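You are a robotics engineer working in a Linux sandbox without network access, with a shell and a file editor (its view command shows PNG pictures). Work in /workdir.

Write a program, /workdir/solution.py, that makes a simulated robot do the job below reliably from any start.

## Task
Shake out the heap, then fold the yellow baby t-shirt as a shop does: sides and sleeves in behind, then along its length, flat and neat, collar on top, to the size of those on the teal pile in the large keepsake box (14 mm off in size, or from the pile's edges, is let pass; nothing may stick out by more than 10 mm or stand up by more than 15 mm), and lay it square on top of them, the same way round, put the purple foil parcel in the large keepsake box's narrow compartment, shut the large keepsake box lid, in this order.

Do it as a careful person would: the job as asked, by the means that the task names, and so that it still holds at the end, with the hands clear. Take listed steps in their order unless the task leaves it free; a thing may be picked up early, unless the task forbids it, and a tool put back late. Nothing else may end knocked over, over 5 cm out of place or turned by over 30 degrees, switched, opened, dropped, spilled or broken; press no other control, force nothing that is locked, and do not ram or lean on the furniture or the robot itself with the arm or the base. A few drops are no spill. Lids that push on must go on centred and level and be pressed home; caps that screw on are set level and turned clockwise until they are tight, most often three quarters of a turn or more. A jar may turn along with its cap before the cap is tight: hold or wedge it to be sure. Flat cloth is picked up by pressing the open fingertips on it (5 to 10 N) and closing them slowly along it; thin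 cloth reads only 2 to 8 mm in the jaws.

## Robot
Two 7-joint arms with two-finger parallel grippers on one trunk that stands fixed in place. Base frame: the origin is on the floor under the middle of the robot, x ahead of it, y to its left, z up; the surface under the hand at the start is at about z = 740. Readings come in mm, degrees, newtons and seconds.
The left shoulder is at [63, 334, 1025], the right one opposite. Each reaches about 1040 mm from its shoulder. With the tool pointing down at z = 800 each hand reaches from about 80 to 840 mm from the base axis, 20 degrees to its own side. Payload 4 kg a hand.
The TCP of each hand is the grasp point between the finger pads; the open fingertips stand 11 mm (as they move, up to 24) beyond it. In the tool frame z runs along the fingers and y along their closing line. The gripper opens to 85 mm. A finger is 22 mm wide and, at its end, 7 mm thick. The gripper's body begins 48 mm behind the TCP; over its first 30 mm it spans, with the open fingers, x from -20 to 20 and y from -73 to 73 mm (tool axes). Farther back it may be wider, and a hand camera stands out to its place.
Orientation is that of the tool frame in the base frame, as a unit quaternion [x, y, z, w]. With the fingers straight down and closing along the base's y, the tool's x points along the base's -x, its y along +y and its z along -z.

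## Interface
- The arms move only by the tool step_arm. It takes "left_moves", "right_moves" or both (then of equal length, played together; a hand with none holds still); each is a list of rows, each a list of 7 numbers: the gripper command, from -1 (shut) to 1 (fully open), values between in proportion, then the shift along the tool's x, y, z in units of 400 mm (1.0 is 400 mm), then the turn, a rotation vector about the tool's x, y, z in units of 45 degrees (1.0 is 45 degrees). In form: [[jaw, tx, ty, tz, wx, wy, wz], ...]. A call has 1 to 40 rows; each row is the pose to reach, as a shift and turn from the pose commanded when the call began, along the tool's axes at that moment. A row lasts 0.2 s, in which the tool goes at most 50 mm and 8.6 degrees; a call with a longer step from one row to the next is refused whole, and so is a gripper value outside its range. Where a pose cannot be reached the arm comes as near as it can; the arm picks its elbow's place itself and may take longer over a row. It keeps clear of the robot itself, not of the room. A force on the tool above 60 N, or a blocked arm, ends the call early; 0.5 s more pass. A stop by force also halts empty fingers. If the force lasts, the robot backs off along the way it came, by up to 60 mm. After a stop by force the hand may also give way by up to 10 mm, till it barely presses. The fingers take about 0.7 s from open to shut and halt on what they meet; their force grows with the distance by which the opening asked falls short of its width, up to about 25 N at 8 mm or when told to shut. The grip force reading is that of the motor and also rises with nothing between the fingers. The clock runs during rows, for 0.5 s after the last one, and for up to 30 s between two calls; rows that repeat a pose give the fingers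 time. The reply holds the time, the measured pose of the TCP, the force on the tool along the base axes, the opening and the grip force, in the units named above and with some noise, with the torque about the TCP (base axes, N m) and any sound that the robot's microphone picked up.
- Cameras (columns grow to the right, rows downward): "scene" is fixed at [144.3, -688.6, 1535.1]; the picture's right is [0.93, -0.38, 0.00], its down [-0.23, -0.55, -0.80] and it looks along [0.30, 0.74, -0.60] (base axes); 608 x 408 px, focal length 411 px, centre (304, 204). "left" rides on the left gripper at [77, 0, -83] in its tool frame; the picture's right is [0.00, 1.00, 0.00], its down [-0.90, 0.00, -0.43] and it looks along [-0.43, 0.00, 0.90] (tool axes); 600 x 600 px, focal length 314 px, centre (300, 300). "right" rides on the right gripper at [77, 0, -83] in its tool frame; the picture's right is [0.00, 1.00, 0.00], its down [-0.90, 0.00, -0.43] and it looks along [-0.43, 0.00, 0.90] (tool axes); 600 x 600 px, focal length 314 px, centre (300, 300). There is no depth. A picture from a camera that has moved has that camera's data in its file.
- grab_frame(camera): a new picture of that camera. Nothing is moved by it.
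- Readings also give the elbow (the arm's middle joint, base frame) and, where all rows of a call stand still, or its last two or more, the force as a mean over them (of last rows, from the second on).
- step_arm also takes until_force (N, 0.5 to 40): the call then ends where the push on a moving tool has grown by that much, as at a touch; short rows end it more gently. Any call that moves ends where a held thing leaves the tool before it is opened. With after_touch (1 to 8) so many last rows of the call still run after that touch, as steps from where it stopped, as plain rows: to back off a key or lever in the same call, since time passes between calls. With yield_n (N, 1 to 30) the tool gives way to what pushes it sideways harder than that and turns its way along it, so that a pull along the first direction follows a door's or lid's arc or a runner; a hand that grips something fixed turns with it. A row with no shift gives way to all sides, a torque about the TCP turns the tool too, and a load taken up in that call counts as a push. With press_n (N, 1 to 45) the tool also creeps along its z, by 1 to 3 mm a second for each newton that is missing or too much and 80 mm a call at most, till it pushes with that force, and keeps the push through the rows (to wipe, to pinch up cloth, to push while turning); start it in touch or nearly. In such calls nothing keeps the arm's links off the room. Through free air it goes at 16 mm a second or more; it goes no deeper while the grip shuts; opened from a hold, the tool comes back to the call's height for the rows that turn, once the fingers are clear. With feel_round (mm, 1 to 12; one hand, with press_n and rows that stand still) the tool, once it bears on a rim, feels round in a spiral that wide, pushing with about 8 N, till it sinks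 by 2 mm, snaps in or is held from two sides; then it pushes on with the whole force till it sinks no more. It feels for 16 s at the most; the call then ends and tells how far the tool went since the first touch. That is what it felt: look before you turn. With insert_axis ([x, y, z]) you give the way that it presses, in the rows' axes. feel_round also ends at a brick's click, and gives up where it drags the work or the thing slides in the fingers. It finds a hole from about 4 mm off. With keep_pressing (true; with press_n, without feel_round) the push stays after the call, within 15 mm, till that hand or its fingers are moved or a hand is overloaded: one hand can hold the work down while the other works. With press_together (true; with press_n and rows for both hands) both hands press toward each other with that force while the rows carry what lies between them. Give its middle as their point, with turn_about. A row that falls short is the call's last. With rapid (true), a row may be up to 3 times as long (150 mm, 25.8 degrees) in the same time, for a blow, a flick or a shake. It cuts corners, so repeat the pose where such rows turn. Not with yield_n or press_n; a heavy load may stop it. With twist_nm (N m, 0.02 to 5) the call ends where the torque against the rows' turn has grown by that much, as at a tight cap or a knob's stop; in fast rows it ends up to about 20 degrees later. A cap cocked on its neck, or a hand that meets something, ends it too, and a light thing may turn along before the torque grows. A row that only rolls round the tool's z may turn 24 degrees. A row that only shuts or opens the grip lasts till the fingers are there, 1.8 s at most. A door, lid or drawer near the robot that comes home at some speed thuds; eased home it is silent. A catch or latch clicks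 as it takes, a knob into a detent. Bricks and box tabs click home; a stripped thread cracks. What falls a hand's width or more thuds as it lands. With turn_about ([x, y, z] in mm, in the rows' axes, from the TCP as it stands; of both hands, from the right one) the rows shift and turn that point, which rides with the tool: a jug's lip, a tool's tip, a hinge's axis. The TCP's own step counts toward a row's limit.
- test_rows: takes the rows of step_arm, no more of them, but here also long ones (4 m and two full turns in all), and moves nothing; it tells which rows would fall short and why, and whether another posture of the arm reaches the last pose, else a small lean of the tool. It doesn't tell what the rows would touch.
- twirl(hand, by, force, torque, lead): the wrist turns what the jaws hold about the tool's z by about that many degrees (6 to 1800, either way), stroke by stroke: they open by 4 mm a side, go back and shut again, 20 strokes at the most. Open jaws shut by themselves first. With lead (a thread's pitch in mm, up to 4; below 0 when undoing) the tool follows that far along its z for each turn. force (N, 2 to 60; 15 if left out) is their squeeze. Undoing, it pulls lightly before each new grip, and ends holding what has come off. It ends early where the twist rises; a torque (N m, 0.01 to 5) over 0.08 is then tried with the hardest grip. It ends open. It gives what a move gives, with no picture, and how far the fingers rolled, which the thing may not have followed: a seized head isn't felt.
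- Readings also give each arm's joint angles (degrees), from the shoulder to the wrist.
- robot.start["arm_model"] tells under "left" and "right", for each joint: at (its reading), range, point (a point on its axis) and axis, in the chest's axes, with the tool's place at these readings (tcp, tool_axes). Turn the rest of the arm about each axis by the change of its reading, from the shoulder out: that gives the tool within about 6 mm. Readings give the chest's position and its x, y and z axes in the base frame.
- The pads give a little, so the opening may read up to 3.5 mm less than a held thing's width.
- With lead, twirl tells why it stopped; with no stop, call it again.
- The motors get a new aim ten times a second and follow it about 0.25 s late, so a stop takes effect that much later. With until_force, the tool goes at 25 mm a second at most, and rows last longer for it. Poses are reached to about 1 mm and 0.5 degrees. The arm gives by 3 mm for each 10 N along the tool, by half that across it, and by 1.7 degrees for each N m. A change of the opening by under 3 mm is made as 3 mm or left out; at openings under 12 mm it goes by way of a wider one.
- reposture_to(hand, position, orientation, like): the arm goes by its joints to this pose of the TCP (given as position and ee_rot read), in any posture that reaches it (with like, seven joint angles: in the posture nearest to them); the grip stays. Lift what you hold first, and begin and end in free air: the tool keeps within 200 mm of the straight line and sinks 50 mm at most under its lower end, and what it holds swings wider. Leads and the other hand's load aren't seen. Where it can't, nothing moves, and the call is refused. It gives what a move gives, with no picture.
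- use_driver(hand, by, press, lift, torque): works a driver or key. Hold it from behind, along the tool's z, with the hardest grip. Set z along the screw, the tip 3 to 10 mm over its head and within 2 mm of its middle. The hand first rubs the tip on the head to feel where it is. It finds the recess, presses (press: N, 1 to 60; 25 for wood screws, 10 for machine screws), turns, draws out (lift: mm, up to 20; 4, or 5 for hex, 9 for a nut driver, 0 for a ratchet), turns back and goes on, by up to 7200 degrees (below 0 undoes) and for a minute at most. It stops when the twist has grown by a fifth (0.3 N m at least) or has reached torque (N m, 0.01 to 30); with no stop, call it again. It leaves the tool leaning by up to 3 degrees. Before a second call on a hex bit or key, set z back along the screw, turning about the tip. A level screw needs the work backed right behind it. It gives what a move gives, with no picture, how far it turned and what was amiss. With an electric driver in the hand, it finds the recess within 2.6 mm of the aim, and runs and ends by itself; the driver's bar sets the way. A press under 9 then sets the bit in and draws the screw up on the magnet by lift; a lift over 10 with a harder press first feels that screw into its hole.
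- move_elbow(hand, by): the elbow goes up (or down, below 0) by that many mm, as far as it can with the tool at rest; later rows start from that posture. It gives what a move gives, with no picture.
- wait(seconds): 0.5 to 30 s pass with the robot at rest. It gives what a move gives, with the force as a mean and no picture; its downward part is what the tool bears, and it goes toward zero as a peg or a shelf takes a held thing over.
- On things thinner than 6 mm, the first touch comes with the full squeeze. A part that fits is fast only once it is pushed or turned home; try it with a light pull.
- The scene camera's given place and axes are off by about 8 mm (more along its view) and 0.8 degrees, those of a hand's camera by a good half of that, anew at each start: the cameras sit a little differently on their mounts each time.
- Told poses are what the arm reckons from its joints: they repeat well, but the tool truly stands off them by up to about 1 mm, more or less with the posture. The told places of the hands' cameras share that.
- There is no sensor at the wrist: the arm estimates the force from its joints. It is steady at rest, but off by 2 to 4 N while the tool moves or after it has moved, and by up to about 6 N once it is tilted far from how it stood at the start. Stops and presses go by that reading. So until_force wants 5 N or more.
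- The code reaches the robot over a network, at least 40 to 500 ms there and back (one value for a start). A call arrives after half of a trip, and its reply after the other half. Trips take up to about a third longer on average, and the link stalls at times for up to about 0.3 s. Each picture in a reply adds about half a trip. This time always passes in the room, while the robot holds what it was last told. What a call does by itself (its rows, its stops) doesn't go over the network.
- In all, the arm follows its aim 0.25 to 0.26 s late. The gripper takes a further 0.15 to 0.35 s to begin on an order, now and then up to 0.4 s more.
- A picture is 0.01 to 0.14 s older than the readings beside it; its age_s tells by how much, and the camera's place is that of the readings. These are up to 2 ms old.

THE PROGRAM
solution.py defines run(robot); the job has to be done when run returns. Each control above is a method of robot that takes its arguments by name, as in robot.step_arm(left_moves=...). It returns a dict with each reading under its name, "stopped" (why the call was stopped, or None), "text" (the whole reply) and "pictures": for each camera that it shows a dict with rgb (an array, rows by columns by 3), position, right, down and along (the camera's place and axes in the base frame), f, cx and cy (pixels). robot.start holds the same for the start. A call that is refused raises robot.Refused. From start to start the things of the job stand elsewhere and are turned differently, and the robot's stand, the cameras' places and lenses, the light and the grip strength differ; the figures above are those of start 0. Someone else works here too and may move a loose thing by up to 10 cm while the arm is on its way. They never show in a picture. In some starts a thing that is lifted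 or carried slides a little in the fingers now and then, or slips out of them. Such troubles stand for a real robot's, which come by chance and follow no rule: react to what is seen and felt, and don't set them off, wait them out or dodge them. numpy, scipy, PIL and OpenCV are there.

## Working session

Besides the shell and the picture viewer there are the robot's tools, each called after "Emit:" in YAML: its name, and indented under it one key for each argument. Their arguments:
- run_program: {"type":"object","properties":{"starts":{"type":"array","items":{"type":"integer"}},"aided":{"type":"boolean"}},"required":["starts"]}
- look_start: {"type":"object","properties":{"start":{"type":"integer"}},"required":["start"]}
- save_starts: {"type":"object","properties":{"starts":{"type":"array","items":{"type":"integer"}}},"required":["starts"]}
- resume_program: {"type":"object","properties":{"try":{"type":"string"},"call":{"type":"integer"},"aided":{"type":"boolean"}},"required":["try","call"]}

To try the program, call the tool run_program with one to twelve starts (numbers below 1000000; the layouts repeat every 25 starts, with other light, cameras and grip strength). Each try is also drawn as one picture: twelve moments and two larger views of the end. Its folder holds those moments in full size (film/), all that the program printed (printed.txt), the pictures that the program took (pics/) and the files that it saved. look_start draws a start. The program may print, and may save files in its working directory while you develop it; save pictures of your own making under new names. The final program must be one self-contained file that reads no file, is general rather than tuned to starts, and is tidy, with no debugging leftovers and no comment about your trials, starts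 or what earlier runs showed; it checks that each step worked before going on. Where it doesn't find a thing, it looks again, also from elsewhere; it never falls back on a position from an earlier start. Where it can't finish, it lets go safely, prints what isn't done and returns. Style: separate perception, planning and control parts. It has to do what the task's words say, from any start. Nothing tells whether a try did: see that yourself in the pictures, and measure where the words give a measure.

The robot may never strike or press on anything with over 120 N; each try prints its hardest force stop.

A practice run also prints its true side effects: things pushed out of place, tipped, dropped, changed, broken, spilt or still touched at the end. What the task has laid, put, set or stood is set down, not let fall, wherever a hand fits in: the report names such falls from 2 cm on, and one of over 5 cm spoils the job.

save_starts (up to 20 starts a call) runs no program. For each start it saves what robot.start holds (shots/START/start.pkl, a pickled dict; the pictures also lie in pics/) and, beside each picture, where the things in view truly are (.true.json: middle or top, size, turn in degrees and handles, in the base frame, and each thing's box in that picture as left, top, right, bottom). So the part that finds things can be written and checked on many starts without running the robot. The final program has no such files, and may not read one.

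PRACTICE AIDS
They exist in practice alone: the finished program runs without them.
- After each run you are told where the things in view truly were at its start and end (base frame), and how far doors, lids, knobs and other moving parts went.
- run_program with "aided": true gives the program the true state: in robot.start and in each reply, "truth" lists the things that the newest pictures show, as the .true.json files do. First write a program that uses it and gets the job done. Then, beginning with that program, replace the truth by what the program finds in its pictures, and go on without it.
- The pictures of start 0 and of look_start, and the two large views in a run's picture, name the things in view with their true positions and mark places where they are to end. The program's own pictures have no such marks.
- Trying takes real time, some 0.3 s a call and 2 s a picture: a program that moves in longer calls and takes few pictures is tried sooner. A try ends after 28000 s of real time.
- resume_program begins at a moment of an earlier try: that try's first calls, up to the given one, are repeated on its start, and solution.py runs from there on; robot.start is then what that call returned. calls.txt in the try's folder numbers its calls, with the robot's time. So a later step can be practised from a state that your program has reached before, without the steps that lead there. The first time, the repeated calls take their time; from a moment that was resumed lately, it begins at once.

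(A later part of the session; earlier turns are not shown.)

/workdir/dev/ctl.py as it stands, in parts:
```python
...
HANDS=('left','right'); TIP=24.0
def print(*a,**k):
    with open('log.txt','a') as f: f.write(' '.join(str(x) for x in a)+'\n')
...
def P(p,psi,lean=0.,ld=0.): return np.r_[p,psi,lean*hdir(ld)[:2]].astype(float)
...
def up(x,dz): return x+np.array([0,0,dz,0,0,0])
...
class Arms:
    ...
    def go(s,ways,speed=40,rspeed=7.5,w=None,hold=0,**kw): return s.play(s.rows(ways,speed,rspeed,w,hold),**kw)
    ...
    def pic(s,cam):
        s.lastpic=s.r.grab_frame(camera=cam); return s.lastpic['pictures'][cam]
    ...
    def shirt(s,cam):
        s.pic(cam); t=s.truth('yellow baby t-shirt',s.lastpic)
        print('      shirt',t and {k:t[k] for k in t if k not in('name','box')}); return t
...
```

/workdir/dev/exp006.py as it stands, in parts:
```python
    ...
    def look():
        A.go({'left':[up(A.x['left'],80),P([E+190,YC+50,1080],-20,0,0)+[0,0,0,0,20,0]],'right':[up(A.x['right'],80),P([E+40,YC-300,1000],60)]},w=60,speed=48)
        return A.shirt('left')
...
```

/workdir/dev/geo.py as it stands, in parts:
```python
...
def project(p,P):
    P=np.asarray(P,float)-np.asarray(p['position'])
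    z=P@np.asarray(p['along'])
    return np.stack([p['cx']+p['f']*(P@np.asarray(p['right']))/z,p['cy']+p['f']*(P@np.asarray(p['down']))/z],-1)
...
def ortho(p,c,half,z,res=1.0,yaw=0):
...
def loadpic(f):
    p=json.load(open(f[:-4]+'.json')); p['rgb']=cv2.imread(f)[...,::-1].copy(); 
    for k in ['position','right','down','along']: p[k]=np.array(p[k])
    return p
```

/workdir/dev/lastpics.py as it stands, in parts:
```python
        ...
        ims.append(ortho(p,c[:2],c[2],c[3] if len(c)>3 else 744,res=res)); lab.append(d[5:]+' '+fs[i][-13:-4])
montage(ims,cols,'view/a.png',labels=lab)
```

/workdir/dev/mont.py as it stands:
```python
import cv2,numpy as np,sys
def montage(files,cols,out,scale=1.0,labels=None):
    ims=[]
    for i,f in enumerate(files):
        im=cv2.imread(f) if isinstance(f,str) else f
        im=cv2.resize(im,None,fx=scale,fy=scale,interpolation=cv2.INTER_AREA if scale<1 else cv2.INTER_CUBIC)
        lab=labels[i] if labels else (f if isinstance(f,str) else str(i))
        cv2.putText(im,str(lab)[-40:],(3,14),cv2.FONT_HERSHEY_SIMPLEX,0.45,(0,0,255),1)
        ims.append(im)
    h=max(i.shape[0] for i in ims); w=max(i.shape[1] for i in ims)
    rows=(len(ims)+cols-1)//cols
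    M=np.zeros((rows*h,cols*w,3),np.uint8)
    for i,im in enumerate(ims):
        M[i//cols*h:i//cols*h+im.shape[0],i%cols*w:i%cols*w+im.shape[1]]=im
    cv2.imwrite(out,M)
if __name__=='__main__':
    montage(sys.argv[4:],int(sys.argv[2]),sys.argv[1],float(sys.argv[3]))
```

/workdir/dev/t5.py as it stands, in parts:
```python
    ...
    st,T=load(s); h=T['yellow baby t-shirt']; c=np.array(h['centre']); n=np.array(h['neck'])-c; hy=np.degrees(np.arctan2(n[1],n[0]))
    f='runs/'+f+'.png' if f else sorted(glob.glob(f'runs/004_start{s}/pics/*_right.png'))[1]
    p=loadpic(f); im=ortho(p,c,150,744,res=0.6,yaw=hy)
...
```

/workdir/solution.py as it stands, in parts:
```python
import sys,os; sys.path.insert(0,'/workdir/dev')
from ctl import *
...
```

```bash
cd /workdir; cp solution.py dev/exp007.py; cat > dev/looks.py <<'E'
import sys,glob; sys.path.insert(0,'/workdir/dev')
from geo import *
from mont import montage
run=sys.argv[1]; starts=[int(v) for v in sys.argv[2].split(',')]; cols=int(sys.argv[3]); res=float(sys.argv[4])
ims=[];lab=[]
for s in starts:
    d=f'runs/{run}_start{s}'; row=[]
    for f in sorted(glob.glob(d+'/pics/*_left.png'))[1:]:
        p=loadpic(f)
        if p['position'][2]>1100 and p['along'][2]<-.9: row.append((ortho(p,(540,90),220,744,res=res),f[9:].replace('/pics/',' ')))
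    row=row[-(cols-1):]
    f=sorted(glob.glob(d+'/pics/*_right.png'))[-1]; row.append((ortho(loadpic(f),(546,-295),150,800,res=res*150/220,yaw=11),f[-13:]))
    row+=[(row[0][0]*0,'')]*(cols-len(row))
    ims+=[r[0] for r in row]; lab+=[r[1] for r in row]
montage(ims,cols,'view/a.png',labels=lab)
E
python3 dev/looks.py 007 347,372,397,422,447,472 5 1.5; for s in 347 372 397 422 447 472 497 522 547 572 597 622; do echo $s $(grep -c '!!' runs/007_start$s/log.txt) $(grep -h 'STOP\|!! \[' runs/007_start$s/log.txt | cut -c1-150); done
```

```text
347 0 [156.8|837] step 10 real 3 STOP stopped in row 3 (right hand): the arm was blocked; the commanded pose is now the measured one l[722.9 155.8 769.4 -8
372 0 [156.2|846] step 10 real 4 STOP stopped in row 3 (right hand): the arm was blocked; the commanded pose is now the measured one l[714. 142.8 760.8 -9
397 0
422 0 [141.5|701] step 10 real 4 STOP stopped in row 2 (right hand): the arm was blocked; the commanded pose is now the measured one l[718.4 153. 782.3 -8
447 0 [126.4|733] step 10 real 2 STOP stopped in row 4 (right hand): the arm was blocked (forearm on something outside); the commanded pose is now the meas
472 0 [124.5|761] step 10 real 1 STOP stopped in row 2 (right hand): the force on the tool passed its limit at 60 N (the readings are from after the stop);
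497 0 [129.8|820] step 14 real 9 STOP stopped in row 14 (right hand): the arm was blocked; the commanded pose is now the measured one l[694.5 147.9 760. -
522 0
547 0
572 0 [139.5|967] step 14 real 35 STOP stopped in row 14 (right hand): the force on the tool passed its limit at 60 N (the readings are from after the stop
597 0
622 0
```

View /workdir/view/a.png

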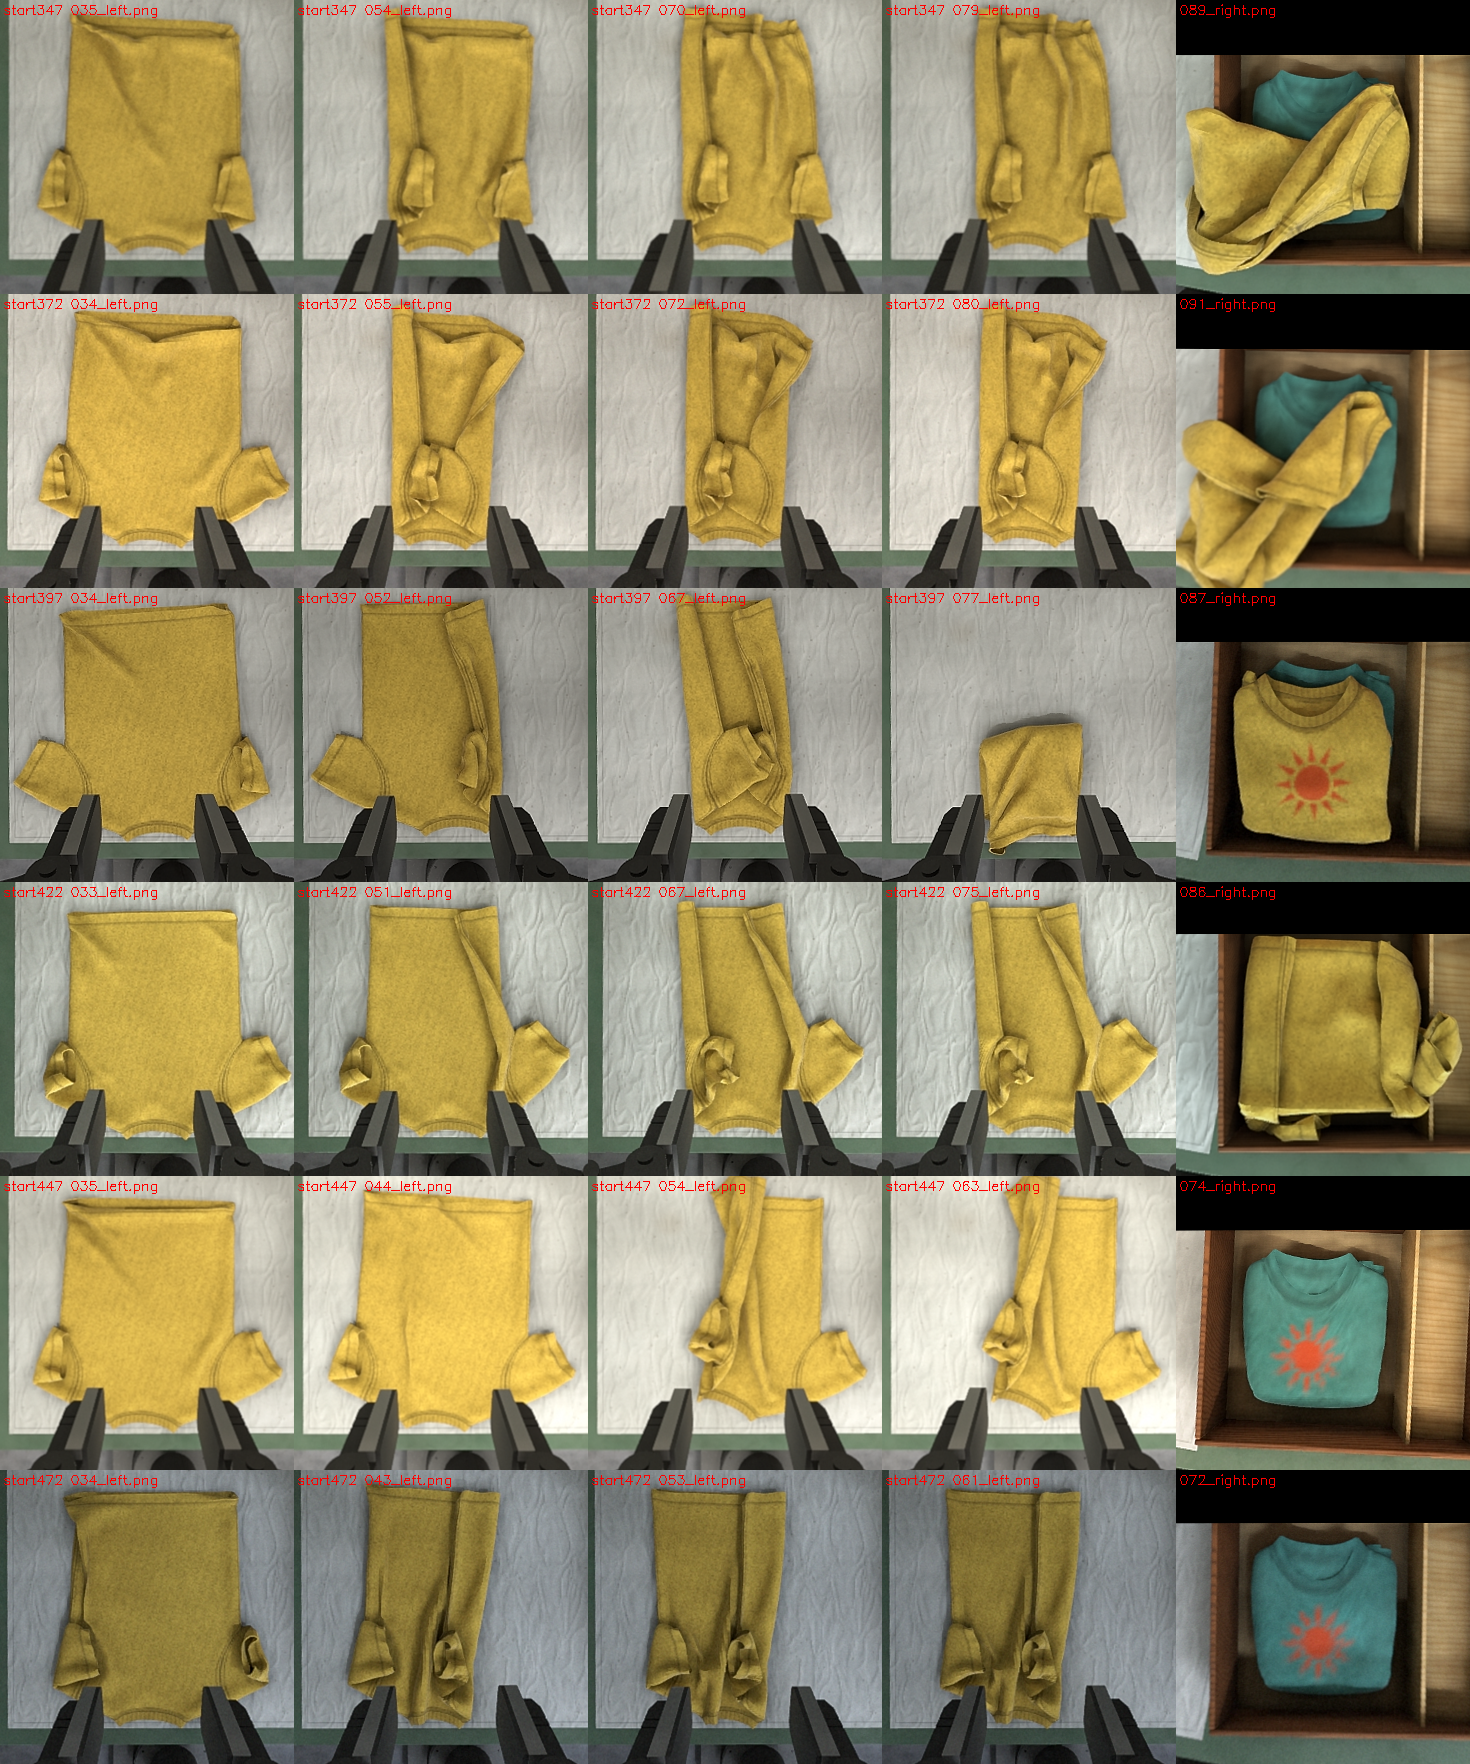

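```bash
cd /workdir; python3 dev/looks.py 007 497,522,547,572,597,622 5 1.5; python3 - <<'E'
import re
for s in (347,372,397,422,447,472,547,572):
    L=open(f'runs/007_start{s}/log.txt').read().split('\n'); print(s)
    for i,l in enumerate(L):
        if l.startswith('[') and float(l[1:l.index('|')])>20:
            for m in re.finditer(r'([lr])\[([^\]]*)\] e\[([^\]]*)\] F\[([^\]]*)\] w([\d.]+) g([\d.]+)',l):
                x=[float(v) for v in m[2].split()]; e=[float(v) for v in m[3].split()]
                if x[2]<750 and e[2]>1.5 or (x[2]<745.5 and float(m[5])<10):
                    n=next((k for k in L[i+1:] if k.startswith('[')),''); m2=re.search(m[1]+r'\[[^\]]*\] e[^w]* w([\d.]+)',n)
                    print('  ',l[1:6],m[1],[round(v) for v in x[:2]],x[2],'psi',round(x[3]),'ln',round((x[4]**2+x[5]**2)**.5),'ez',e[2],'Fz',m[4].split(',')[2],'w',m[5],'->',m2 and m2[1],end=' |')
            
    print()
E
```

```text
347
   27.4| r [435, -679] 742.1 psi 48 ln 0 ez 3.6 Fz  8.7 w 5.3 -> 4.8 |   68.2| l [429, 261] 742.4 psi -100 ln 1 ez 3.9 Fz  6.6 w 4.4 -> 2.3 |   68.2| r [391, 34] 743.7 psi 81 ln 1 ez 5.2 Fz  8.7 w 4.8 -> 2.1 |   99.7| r [462, -5] 745.1 psi 1 ln 1 ez 6.6 Fz  13.3 w 6.0 -> 3.2 |   113.0 l [472, 219] 744.4 psi 1 ln 0 ez 5.9 Fz  12.0 w 3.7 -> 3.7 |   115.2 l [472, 121] 749.6 psi 1 ln 0 ez 1.6 Fz  1.7 w 3.7 -> 26.5 |   127.7 l [725, 183] 747.6 psi 1 ln 20 ez 5.3 Fz  8.0 w 0.0 -> 0.0 |   142.4 r [712, 3] 749.1 psi 1 ln 20 ez 6.8 Fz  7.9 w 3.2 -> 3.2 |
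372
   27.6| r [434, -678] 739.9 psi 47 ln 0 ez 1.4 Fz  5.9 w 5.0 -> 2.9 |   61.2| l [415, 250] 741.9 psi -94 ln 0 ez 3.4 Fz  6.9 w 2.2 -> 1.4 |   61.2| r [398, 15] 742.1 psi 86 ln 1 ez 3.6 Fz  7.2 w 1.4 -> 1.4 |   91.9| r [482, -113] 742.0 psi 0 ln 0 ez 3.5 Fz  4.5 w 4.7 -> 2.5 |   107.8 l [473, 215] 743.4 psi 0 ln 1 ez 4.9 Fz  9.5 w 3.6 -> 3.6 |   110.5 l [472, 110] 749.8 psi 0 ln 0 ez 1.8 Fz  4.0 w 3.6 -> 25.2 |   123.3 l [722, 164] 747.2 psi 0 ln 21 ez 5.0 Fz  6.1 w 2.5 -> 2.2 |   142.0 r [692, 0] 746.6 psi 0 ln 20 ez 4.3 Fz  4.2 w 3.6 -> 3.6 |
397
   29.4| r [434, -678] 740.1 psi 47 ln 0 ez 1.6 Fz  4.0 w 3.2 -> 2.8 |   72.0| l [405, 185] 742.0 psi -86 ln 0 ez 3.5 Fz  7.4 w 1.6 -> 1.6 |   72.0| r [418, -56] 741.9 psi 93 ln 1 ez 3.4 Fz  5.4 w 2.0 -> 1.6 |   102.3 r [722, -30] 745.9 psi 4 ln 20 ez 3.6 Fz  2.4 w 2.4 -> 2.4 |   104.9 r [715, 67] 749.9 psi 4 ln 20 ez 1.9 Fz  0.5 w 2.4 -> 26.4 |   116.8 r [468, -50] 742.1 psi 4 ln 0 ez 3.6 Fz  7.5 w 1.6 -> 1.6 |   135.5 l [712, 225] 744.4 psi 4 ln 20 ez 2.1 Fz  3.5 w 0.0 -> 0.0 |   150.2 l [474, 277] 742.2 psi 4 ln 0 ez 3.7 Fz  6.2 w 2.0 -> 2.0 |   186.0 l [721, 159] 748.1 psi -86 ln 25 ez 4.0 Fz  3.1 w 5.6 -> 3.2 |   186.0 r [729, 36] 745.2 psi 94 ln 25 ez 1.1 Fz  0.4 w 2.0 -> 2.0 |   211.8 l [540, 148] 749.3 psi -86 ln 25 ez 3.2 Fz  4.7 w 3.2 -> 2.8 |
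422
   22.7| r [434, -678] 740.4 psi 47 ln 0 ez 1.9 Fz  4.2 w 3.2 -> 3.2 |   60.0| l [384, 225] 741.8 psi -88 ln 1 ez 3.3 Fz  6.6 w 1.4 -> 1.4 |   60.0| r [390, -20] 742.2 psi 91 ln 1 ez 3.7 Fz  7.1 w 1.4 -> 1.4 |   86.1| r [713, -39] 746.0 psi 2 ln 20 ez 3.7 Fz  2.3 w 2.2 -> 2.2 |   98.6| r [478, -114] 740.1 psi 2 ln 0 ez 1.6 Fz  4.6 w 0.0 -> 0.0 |   115.4 l [711, 222] 744.7 psi 2 ln 20 ez 2.4 Fz  0.0 w 0.0 -> 0.0 |   128.5 l [479, 222] 743.7 psi 2 ln 0 ez 5.2 Fz  12.3 w 3.6 -> 3.2 |   161.1 l [543, 147] 748.6 psi -88 ln 25 ez 2.4 Fz  6.6 w 6.1 -> 5.8 |   161.1 r [548, 24] 749.8 psi 92 ln 26 ez 3.7 Fz  4.4 w 5.8 -> 5.0 |
447
   27.6| r [434, -679] 740.0 psi 48 ln 0 ez 1.5 Fz  6.6 w 3.1 -> 3.1 |   67.3| l [399, 228] 741.8 psi -92 ln 0 ez 3.3 Fz  5.8 w 1.9 -> 1.9 |   67.3| r [390, -20] 741.8 psi 88 ln 1 ez 3.3 Fz  7.3 w 2.5 -> 1.9 |   89.8| l [717, -46] 743.2 psi -2 ln 10 ez 2.8 Fz  3.7 w 0.0 -> 0.0 |   111.5 r [476, 223] 748.7 psi 88 ln 35 ez 3.9 Fz  6.3 w 5.3 -> 2.8 |   111.5 l [714, 220] 741.5 psi -1 ln 0 ez 3.0 Fz  2.3 w 0.0 -> 0.0 |   145.1 l [403, 157] 745.0 psi -92 ln 25 ez -1.2 Fz  0.4 w 0.0 -> 0.0 |
472
   26.8| r [433, -678] 740.2 psi 47 ln 0 ez 1.7 Fz  6.5 w 5.6 -> 3.2 |   60.9| l [422, 249] 742.5 psi -94 ln 1 ez 4.0 Fz  8.5 w 2.0 -> 2.0 |   60.9| r [402, 8] 741.9 psi 86 ln 0 ez 3.4 Fz  6.8 w 1.6 -> 1.6 |   88.7| l [715, -39] 744.1 psi 1 ln 10 ez 3.7 Fz  3.9 w 2.4 -> 2.4 |   110.5 r [467, 170] 748.2 psi 91 ln 35 ez 3.4 Fz  4.1 w 4.8 -> 4.4 |   110.5 l [710, 219] 741.7 psi 1 ln 0 ez 3.2 Fz  4.8 w 0.0 -> 0.0 |
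547
   28.1| r [434, -678] 741.5 psi 47 ln 0 ez 3.0 Fz  7.3 w 4.4 -> 2.4 |   68.0| l [424, 251] 741.8 psi -92 ln 0 ez 3.3 Fz  5.8 w 2.8 -> 2.8 |   68.0| r [413, 19] 742.0 psi 87 ln 1 ez 3.5 Fz  7.1 w 6.0 -> 4.8 |   97.6| l [665, 147] 744.4 psi -3 ln 15 ez 3.1 Fz  2.7 w 3.6 -> 3.2 |   97.6| r [368, 166] 742.4 psi -3 ln 0 ez 3.9 Fz  7.6 w 4.4 -> 4.4 |   118.9 l [661, 73] 744.7 psi -3 ln 15 ez 3.4 Fz  5.4 w 3.6 -> 3.6 |   118.9 r [363, 92] 742.3 psi -3 ln 1 ez 3.8 Fz  8.7 w 4.8 -> 4.4 |   141.8 l [520, 130] 746.8 psi -93 ln 25 ez 2.7 Fz  6.0 w 5.2 -> 2.8 |   141.8 r [516, 11] 747.9 psi 87 ln 25 ez 3.7 Fz  6.7 w 4.4 -> 4.0 |
572
   23.1| r [435, -678] 740.1 psi 48 ln 0 ez 1.6 Fz  6.5 w 2.9 -> 2.9 |   56.8| l [383, 176] 742.1 psi -83 ln 0 ez 3.6 Fz  6.4 w 1.6 -> 1.6 |   56.8| r [411, -60] 742.1 psi 96 ln 0 ez 3.6 Fz  8.6 w 1.6 -> 1.6 |   86.6| l [666, 156] 744.6 psi -1 ln 15 ez 3.3 Fz  5.1 w 3.6 -> 3.6 |   86.6| r [368, 162] 742.2 psi -1 ln 1 ez 3.7 Fz  6.9 w 2.3 -> 2.3 |   108.7 l [670, 92] 744.7 psi -1 ln 15 ez 3.4 Fz  4.3 w 3.6 -> 3.6 |   108.7 r [374, 96] 742.2 psi -1 ln 1 ez 3.7 Fz  7.4 w 3.6 -> 3.6 |   112.7 l [670, 22] 749.0 psi -1 ln 15 ez 2.0 Fz  3.5 w 3.6 -> 23.7 |   130.9 l [540, 141] 746.1 psi -91 ln 25 ez 2.0 Fz  4.7 w 4.7 -> 2.9 |   130.9 r [540, 21] 747.3 psi 90 ln 25 ez 3.1 Fz  4.2 w 3.6 -> 3.6 |
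```

View /workdir/view/a.png

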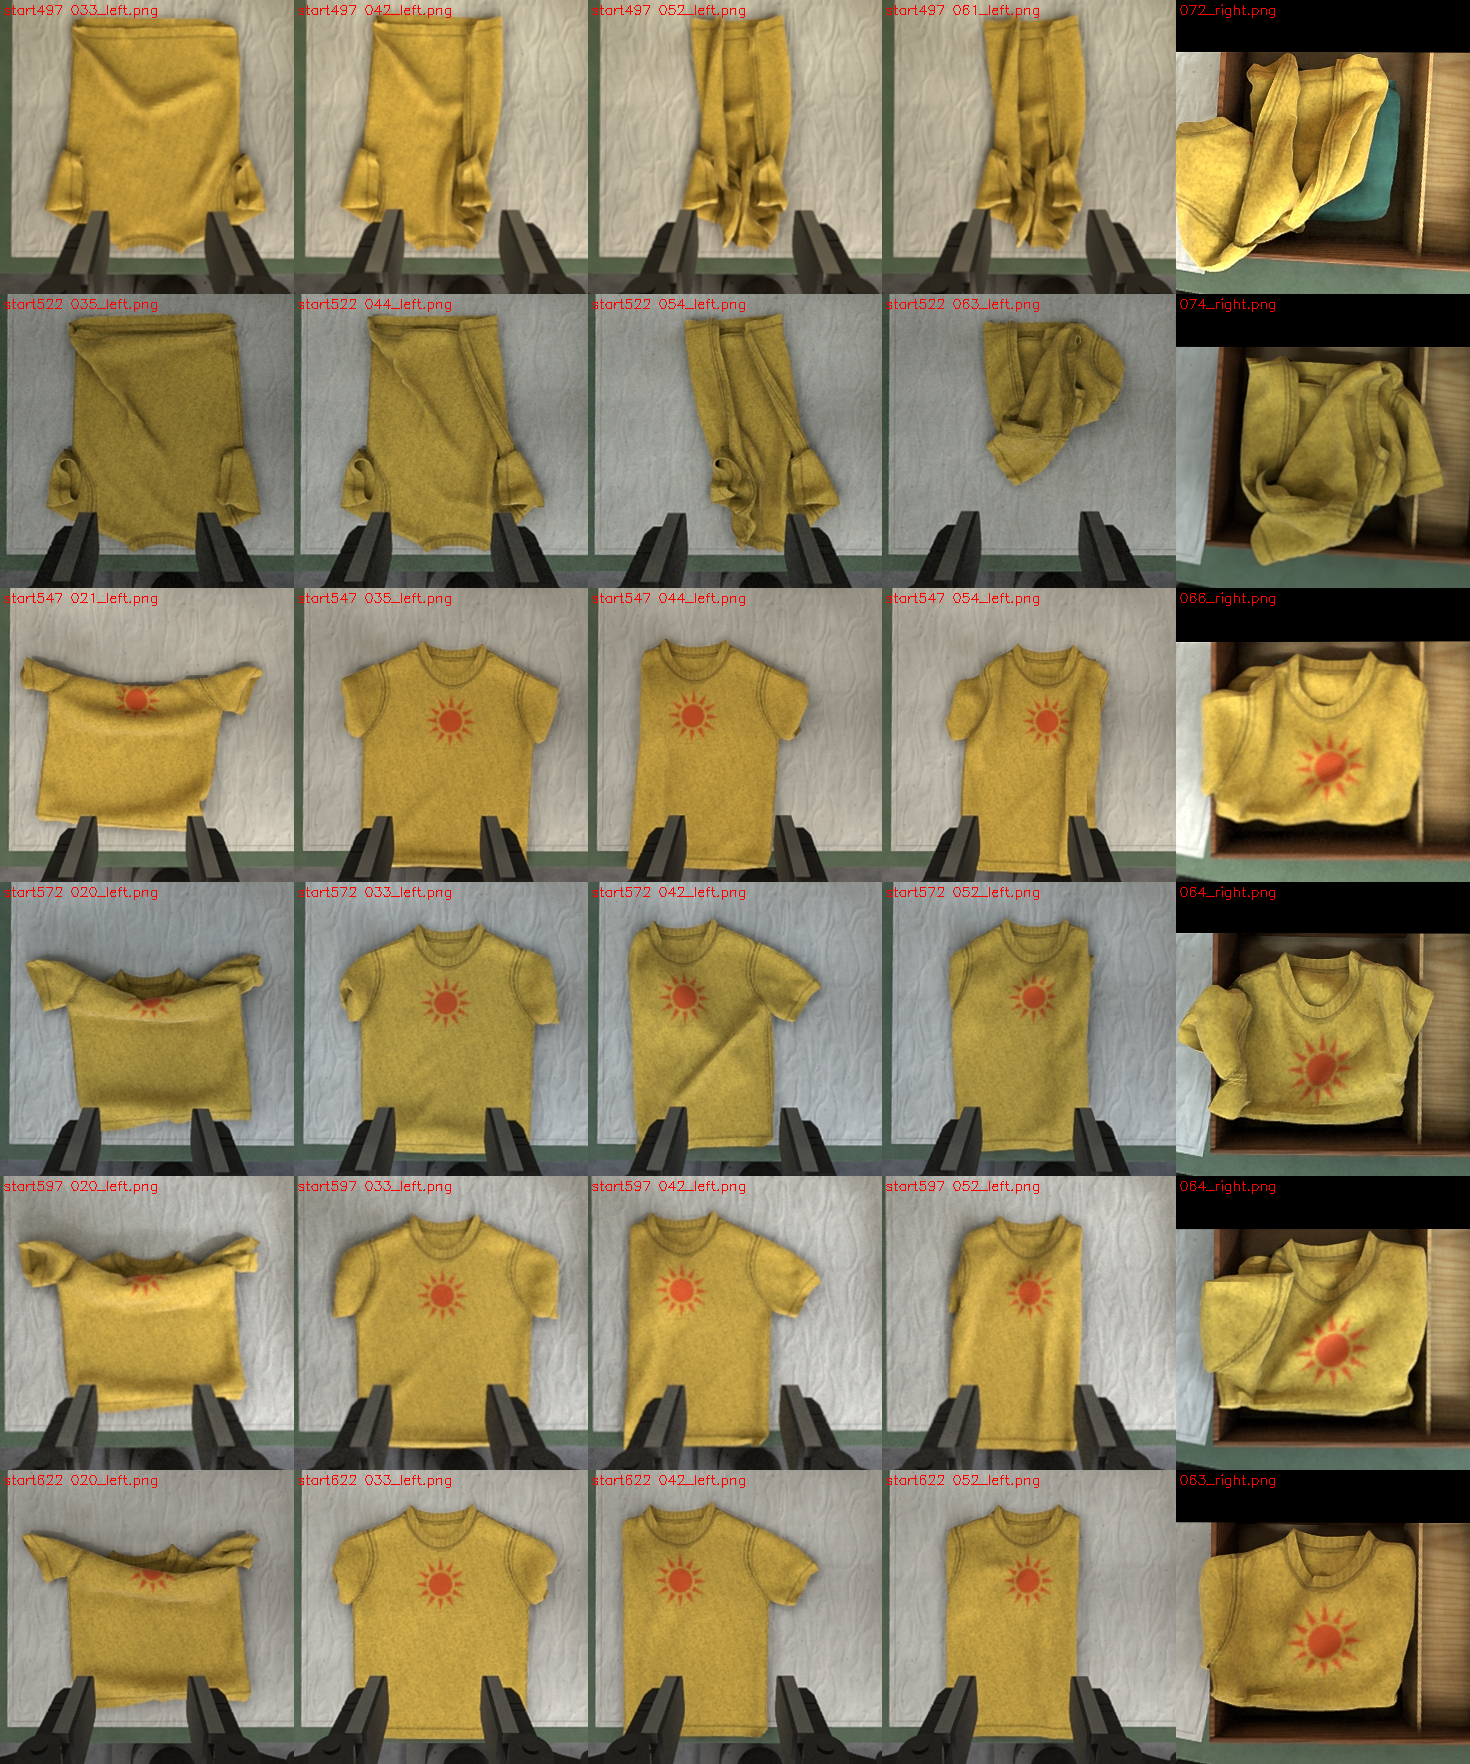

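```bash
cd /workdir; for s in 347 372 397 422 622; do echo $s $(grep -o "'top_z': [0-9]*" runs/007_start$s/log.txt | cut -d' ' -f2 | tr '\n' ' '); done; grep shirt runs/007_start397/log.txt | tail -3 | cut -c1-400; python3 - <<'E'
import sys,glob; sys.path.insert(0,'/workdir/dev')
from geo import *
from mont import montage
d='runs/007_start397/pics/'
print([f[-13:-4] for f in sorted(glob.glob(d+'*.png'))])
ims=[ortho(loadpic(d+'077_left.png'),(470,100),140,750,res=.5),ortho(loadpic(d+'087_right.png'),(546,-295),140,800,res=.5,yaw=11)]
fs=sorted(glob.glob(d+'*_left.png')); ims.append(cv2.imread(fs[-1])[:560,20:580])
for f in sorted(glob.glob(d+'*_scene.png'))[-2:]: ims.append(cv2.resize(cv2.imread(f)[130:330,230:430],(560,560),interpolation=cv2.INTER_CUBIC))
ims.append(cv2.resize(cv2.imread(sorted(glob.glob('runs/006_start272/pics/*_scene.png'))[-2])[0:200,330:530],(560,560),interpolation=cv2.INTER_CUBIC))
montage(ims,3,'view/a.png')
E
```

```text
347 1310 780 763 770 770 770 853
372 1315 771 772 776 777 777 848
397 1321 790 767 777 770 785 825
422 1319 790 768 768 775 775 841
622 1321 788 775 762 762 836
      shirt {'centre': [558.0, 86.0, 748.0], 'corners': [[403.0, 151.0, 748.0], [405.0, 14.0, 748.0], [740.0, 39.0, 744.0], [736.0, 177.0, 752.0]], 'top_z': 770.0, 'own_corners': [[740.0, 153.0, 746.0], [714.0, 94.0, 758.0], [483.0, 91.0, 754.0], [484.0, 41.0, 766.0]], 'lies_open': 0.54, 'neck': [397.0, 83.0, 742.0]}
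      shirt {'centre': [478.0, 84.0, 755.0], 'corners': [[365.0, 147.0, 755.0], [388.0, 17.0, 745.0], [553.0, 18.0, 759.0], [528.0, 159.0, 758.0]], 'top_z': 785.0, 'own_corners': [[369.0, 127.0, 757.0], [414.0, 34.0, 745.0], [487.0, 98.0, 753.0], [488.0, 48.0, 763.0]], 'lies_open': 0.27, 'neck': [405.0, 90.0, 742.0]}
      shirt {'centre': [513.0, -299.0, 801.0], 'corners': [[442.0, -244.0, 803.0], [461.0, -383.0, 816.0], [605.0, -343.0, 788.0], [599.0, -208.0, 794.0]], 'top_z': 825.0, 'own_corners': [[599.0, -208.0, 794.0], [577.0, -330.0, 786.0], [530.0, -276.0, 802.0], [523.0, -327.0, 804.0]], 'lies_open': 0.26, 'neck': [595.0, -274.0, 787.0]}
['/000_left', '000_right', '000_scene', '/010_left', '/021_left', '/025_left', '/034_left', '043_scene', '/052_left', '/067_left', '/077_left', '/081_left', '083_scene', '087_right', '088_scene']
```

View /workdir/view/a.png

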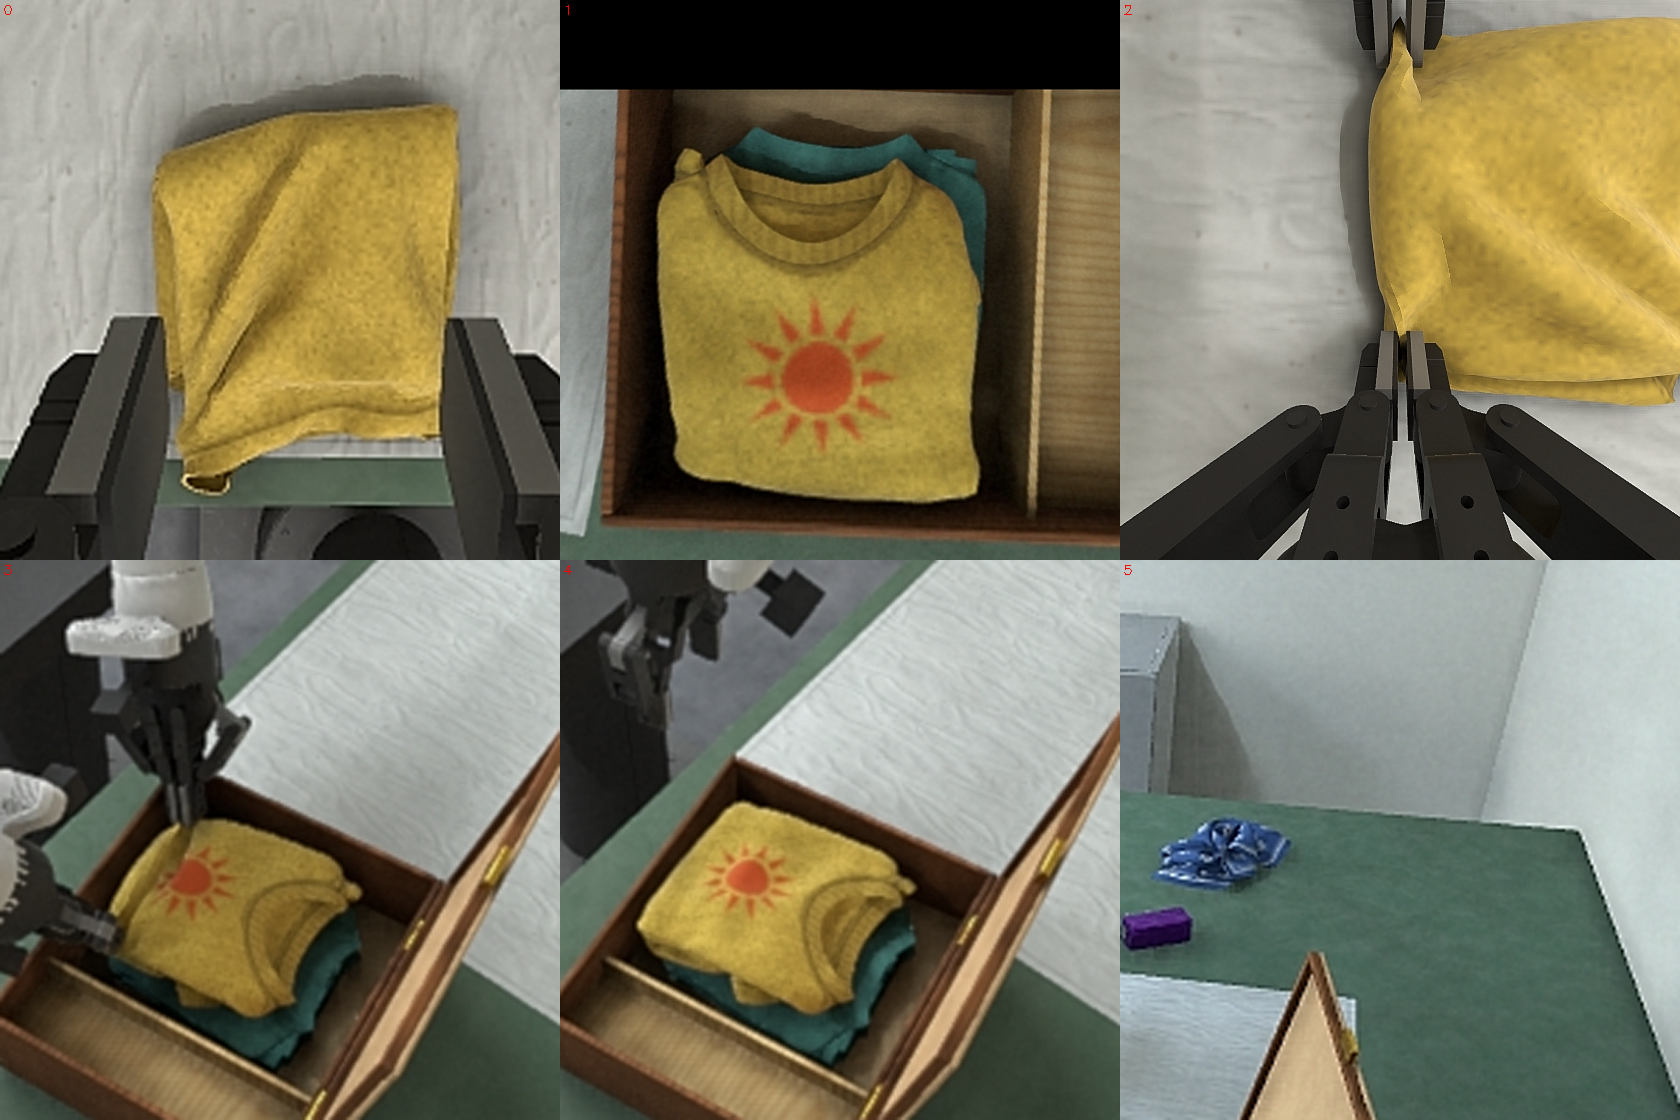

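```bash
cd /workdir; grep -n grab runs/007_start397/calls.txt | cut -c1-80; grep grab runs/007_start347/calls.txt | cut -c1-80 | head -5; tail -2 runs/007_start397/calls.txt | cut -c1-100; grep shirt runs/007_start347/log.txt | sed -n 3p | cut -c1-420
```

```text
6:6 37.5 s grab_frame
14:14 63.7 s grab_frame
17:17 72.6 s grab_frame
23:23 91.3 s grab_frame
30:30 108.6 s grab_frame
37:37 127.2 s grab_frame
49:49 162.3 s grab_frame
56:56 198.3 s grab_frame
59:59 212.3 s grab_frame
61:61 220.5 s grab_frame
65:65 229.4 s grab_frame
66:66 230.2 s grab_frame
6 34.7 s grab_frame
14 55.3 s grab_frame
17 68.3 s grab_frame
23 85.7 s grab_frame
30 104.0 s grab_frame
65 229.4 s grab_frame
66 230.2 s grab_frame
      shirt {'centre': [550.0, 88.0, 744.0], 'corners': [[430.0, -56.0, 748.0], [716.0, -30.0, 750.0], [734.0, 206.0, 752.0], [447.0, 249.0, 743.0]], 'top_z': 763.0, 'own_corners': [[734.0, 206.0, 752.0], [704.0, -18.0, 746.0], [446.0, -8.0, 750.0], [456.0, 221.0, 758.0]], 'lies_open': 0.9, 'neck': [392.0, 88.0, 742.0]}
```

```bash
cd /workdir; cat > solution.py <<'E'
import sys,os; sys.path.insert(0,'/workdir/dev')
from ctl import *
from exp007 import Frame,look,SG,E,YC,inbox
def run(robot):
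    A=Arms(robot); T=robot.start['t']; print('T',T,'wall',time.strftime('%X'))
    if T>220:
        c,U,V,ba=inbox(A); c=c-12*U
        def lk():
            A.go({'right':[up(A.x['right'],50),P(c-78*U+[0,0,200],ba)]},speed=48); A.shirt('right')
        A.go({'right':[P(c+[0,0,70],ba)]},w=70)
        way=[]
        for u in (-65,-30,5,40): way+=[P(c+u*U+[0,0,z],ba) for z in (45,0,45)]
        A.go({'right':way},speed=20,w=70); lk()
        way=[P(c-70*U+[0,0,50],ba),P(c-70*U+[0,0,1],ba)]
        A.go({'right':way},speed=20,w=50); A.go({'right':[A.x['right']]},hold=10); lk(); A.pic('scene')
    elif T>150:
        F=Frame(dict(own_corners=[[735,205,0],[715,-25,0],[480,-50,0],[480,270,0]],neck=[397,83,742]))
        A.go({'right':[P([400,-100,950],60)],'left':[P(F.p(110,0,60),F.a)]},w=50,speed=48)
        way=[]
        for s,t in ((70,0),(95,0),(120,0),(145,0),(70,-35),(100,-35),(130,-35)): way+=[P(F.p(s,t,z),F.a) for z in (35,-1,35)]
        A.go({'left':way},speed=20); look(A,'pat')
    else:
        t=dict(own_corners=[[734,206,752],[704,-18,746],[446,-8,750],[456,221,758]],neck=[392,88,742]); F=Frame(t)
        G=lambda s,t,z:{h:P(F.p(s,SG[h]*t,z),F.a-90*SG[h]+25*SG[h]*-1,15,F.a-90*SG[h]) for h in HANDS}
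        for zz in (8,4):
            ways=[G(70,75,50),G(70,75,zz),G(125,195,zz),G(125,195,50)]
            A.go({h:[w[h] for w in ways[:1]] for h in HANDS},w=16,speed=48)
            A.go({h:[w[h] for w in ways[1:]] for h in HANDS},speed=20); look(A,'sweep')
    sys.stdout.write('wall '+time.strftime('%X')+'\n')
E
```

```text
(no output)
```

Emit:
resume_program:
  try: "007_start397"
  call: 66
  aided: true

```text
start 397: the program ran to its end; ended at 255 s after 9 calls; force stops 0; side effects: none; picture: runs/008_start397/film.png
truly, at the start (base frame, mm): yellow baby t-shirt middle [473.0, -601.0, 772.0], its own corners (two of the hem, then the upper outer ends) [[431.0, -550.0, 742.0], [450.0, -587.0, 742.0], [434.0, -685.0, 745.0], [561.0, -553.0, 741.0]], the middle of its top edge [528.0, -674.0, 749.0], 25% lying open; purple foil parcel middle [526.0, 393.0, 758.0], turned -150.0 degrees; large keepsake box's narrow compartment top [573.0, -426.0, 782.0], turned -80.0 degrees; large keepsake box lid middle [709.0, -298.0, 942.0], turned to 102.0 degrees (shut 0.0, open 102.0)
truly, at the end (base frame, mm): yellow baby t-shirt middle [509.0, -300.0, 797.0], its own corners (two of the hem, then the upper outer ends) [[597.0, -207.0, 793.0], [574.0, -332.0, 786.0], [525.0, -275.0, 798.0], [520.0, -329.0, 801.0]], the middle of its top edge [593.0, -277.0, 787.0], 28% lying open; purple foil parcel middle [526.0, 393.0, 758.0], turned -150.0 degrees; large keepsake box's narrow compartment top [570.0, -430.0, 782.0], turned -81.0 degrees; large keepsake box lid middle [708.0, -305.0, 942.0], turned to 102.0 degrees (shut 0.0, open 102.0); folded teal t-shirt middle [546.0, -299.0, 774.0], turned -81.0 degrees; large keepsake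 box middle [554.0, -330.0, 782.0], turned -81.0 degrees; folded teal t-shirt middle [551.0, -293.0, 754.0], turned -81.0 degrees
truly, parts that move: large keepsake box lid turns from 0 (shut) to 102 (open) degrees: 102 at the start, 102 to 102 on the way, 102 at the end
wall 10:04:25
```

Emit:
resume_program:
  try: "007_start347"
  call: 23
  aided: true

```text
start 347: the program ran to its end; ended at 111 s after 8 calls; force stops 0; side effects: none; picture: runs/009_start347/film.png
truly, at the start (base frame, mm): yellow baby t-shirt middle [473.0, -601.0, 772.0], its own corners (two of the hem, then the upper outer ends) [[431.0, -550.0, 742.0], [451.0, -587.0, 742.0], [434.0, -685.0, 745.0], [561.0, -552.0, 741.0]], the middle of its top edge [529.0, -674.0, 749.0], 25% lying open; purple foil parcel middle [526.0, 394.0, 758.0], turned -150.0 degrees; large keepsake box's narrow compartment top [573.0, -426.0, 782.0], turned -80.0 degrees; large keepsake box lid middle [709.0, -298.0, 942.0], turned to 102.0 degrees (shut 0.0, open 102.0)
truly, at the end (base frame, mm): yellow baby t-shirt middle [540.0, 265.0, 754.0], its own corners (two of the hem, then the upper outer ends) [[713.0, 158.0, 752.0], [487.0, 133.0, 749.0], [455.0, 376.0, 746.0], [525.0, 323.0, 750.0]], the middle of its top edge [501.0, 381.0, 781.0], 49% lying open; purple foil parcel middle [526.0, 394.0, 758.0], turned -150.0 degrees; large keepsake box's narrow compartment top [573.0, -426.0, 782.0], turned -80.0 degrees; large keepsake box lid middle [709.0, -298.0, 942.0], turned to 102.0 degrees (shut 0.0, open 102.0); folded teal t-shirt middle [547.0, -295.0, 774.0], turned -79.0 degrees; folded teal t-shirt middle [552.0, -289.0, 754.0], turned -80.0 degrees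; large keepsake box middle [555.0, -326.0, 782.0], turned -80.0 degrees
truly, parts that move: large keepsake box lid turns from 0 (shut) to 102 (open) degrees: 102 at the start, 102 to 102 on the way, 102 at the end
wall 10:11:57
```

```bash
cd /workdir; ls runs | tail -4; for d in runs/008* runs/009*; do head -1 $d/log.txt; grep -o "'top_z': [0-9]*" $d/log.txt | tr '\n' ' '; grep -v shirt $d/log.txt | cut -c1-200 | tail -7; done
```

```text
007_start597
007_start622
008_start397
009_start347
T 230.2 wall 10:02:45
'top_z': 818 'top_z': 817 T 230.2 wall 10:02:45
[233.2|3] step 5  real 3  r[ 534.6 -297.7  854.9   10.9   -0.     0.2] e[ 0.4 -0.4  0.9] F[-1.2, 0.2, -1.1] w70.4 g0.0
[241.8|49] step 34  real 46  r[ 573.5 -289.7  829.3   11.    -0.1    0.2] e[ 0.1 -0.1  0.3] F[0.0, -0.7, -1.1] w70.4 g0.0
[244.0|50] step 6  real 2  r[ 457.8 -312.3  984.1   10.9    0.2    0.1] e[ 0.1 -0.2  0.1] F[-0.1, 0.1, -1.3] w70.4 g0.0
[247.9|62] step 11  real 9  r[ 464.9 -310.5  788.4   10.9   -0.1   -0. ] e[-0.7  0.1  3.4] F[-0.9, -0.5, 7.8] w50.8 g0.7
[251.0|86] step 11  real 24  r[ 465.1 -310.4  788.5   10.9    0.     0. ] e[-0.4  0.2  3.5] F[-0.4, -0.4, 7.2] w50.4 g0.8
[253.2|97] step 6  real 11  r[ 457.6 -311.6  985.4   10.9    0.2    0.3] e[-0.1  0.6  1.4] F[0.0, 0.4, -0.5] w50.4 g0.2
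T 85.7 wall 10:10:40
'top_z': 767 'top_z': 788 [93.8|19] step 13  real 15  l[ 501.5  284.7  791.4 -113.9    0.2  -15.1] e[ 0.1 -0.4  0.4] F[1.2, 0.8, -0.7] w16.3 g0.0 r[ 509.1 -105.4  791.4  116.1   -0.1   15. ] e[ 0.6 -0.5  0.4] F[-0.9, 0.3, -0.2
[98.3|24] step 19  real 5  l[ 505.4   89.3 1060.2   -0.    19.9    0.2] e[ 0.4 -0.7  0.2] F[-0.9, 1.2, 0.5] w40.5 g0.1 r[ 375.5 -190.5  999.5   59.9    0.1    0.2] e[ 0.5 -0.5 -0.5] F[-0.5, -0.3, 0.5]
LOOK sweep 2
[102.8|31] step 17  real 5  l[ 448.8  163.4  790.9 -113.9    0.3  -15. ] e[ 0.2 -0.7 -0.1] F[1.4, 0.9, 0.0] w16.3 g0.0 r[452.1  14.4 791.3 116.2  -0.3  14.8] e[0.7 0.3 0.3] F[-1.1, 0.2, -0.6] w15.6 g0
[106.1|57] step 13  real 26  l[ 499.4  255.3  792.4 -115.8   -0.3  -18. ] e[ -2.  -29.7   1.4] F[0.9, -40.9, -0.6] w16.8 g0.0 r[511.8 -65.  798.7 117.8   0.9  20. ] e[ 3.2 39.9  7.7] F[-1.7, 43.6, -0.
[110.5|76] step 19  real 18  l[ 504.7   89.4 1060.7    0.1   20.1   -0.1] e[-0.3 -0.6  0.7] F[-0.5, -0.5, 0.4] w40.0 g0.0 r[ 375.  -190.2 1000.    60.1    0.2   -0. ] e[-0.  -0.2  0. ] F[-0.3, 0.3, -1
LOOK sweep 4
```

```bash
cd /workdir; python3 - <<'E'
import sys,glob; sys.path.insert(0,'/workdir/dev')
from geo import *
from mont import montage
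ims=[ortho(loadpic(f),(546,-295),140,800,res=.7,yaw=11) for f in sorted(glob.glob('runs/008_start397/pics/*_right.png'))[-2:]]
f=sorted(glob.glob('runs/008_start397/pics/*_scene.png'))[-1]; ims.append(cv2.resize(cv2.imread(f)[170:300,240:370],(400,400),interpolation=cv2.INTER_CUBIC))
ims+=[ortho(loadpic(f),(540,120),240,744,res=1.2) for f in ['runs/007_start347/pics/035_left.png']+sorted(glob.glob('runs/009_start347/pics/*_left.png'))[-2:]]
montage(ims,3,'view/a.png')
E
```

```text
(no output)
```

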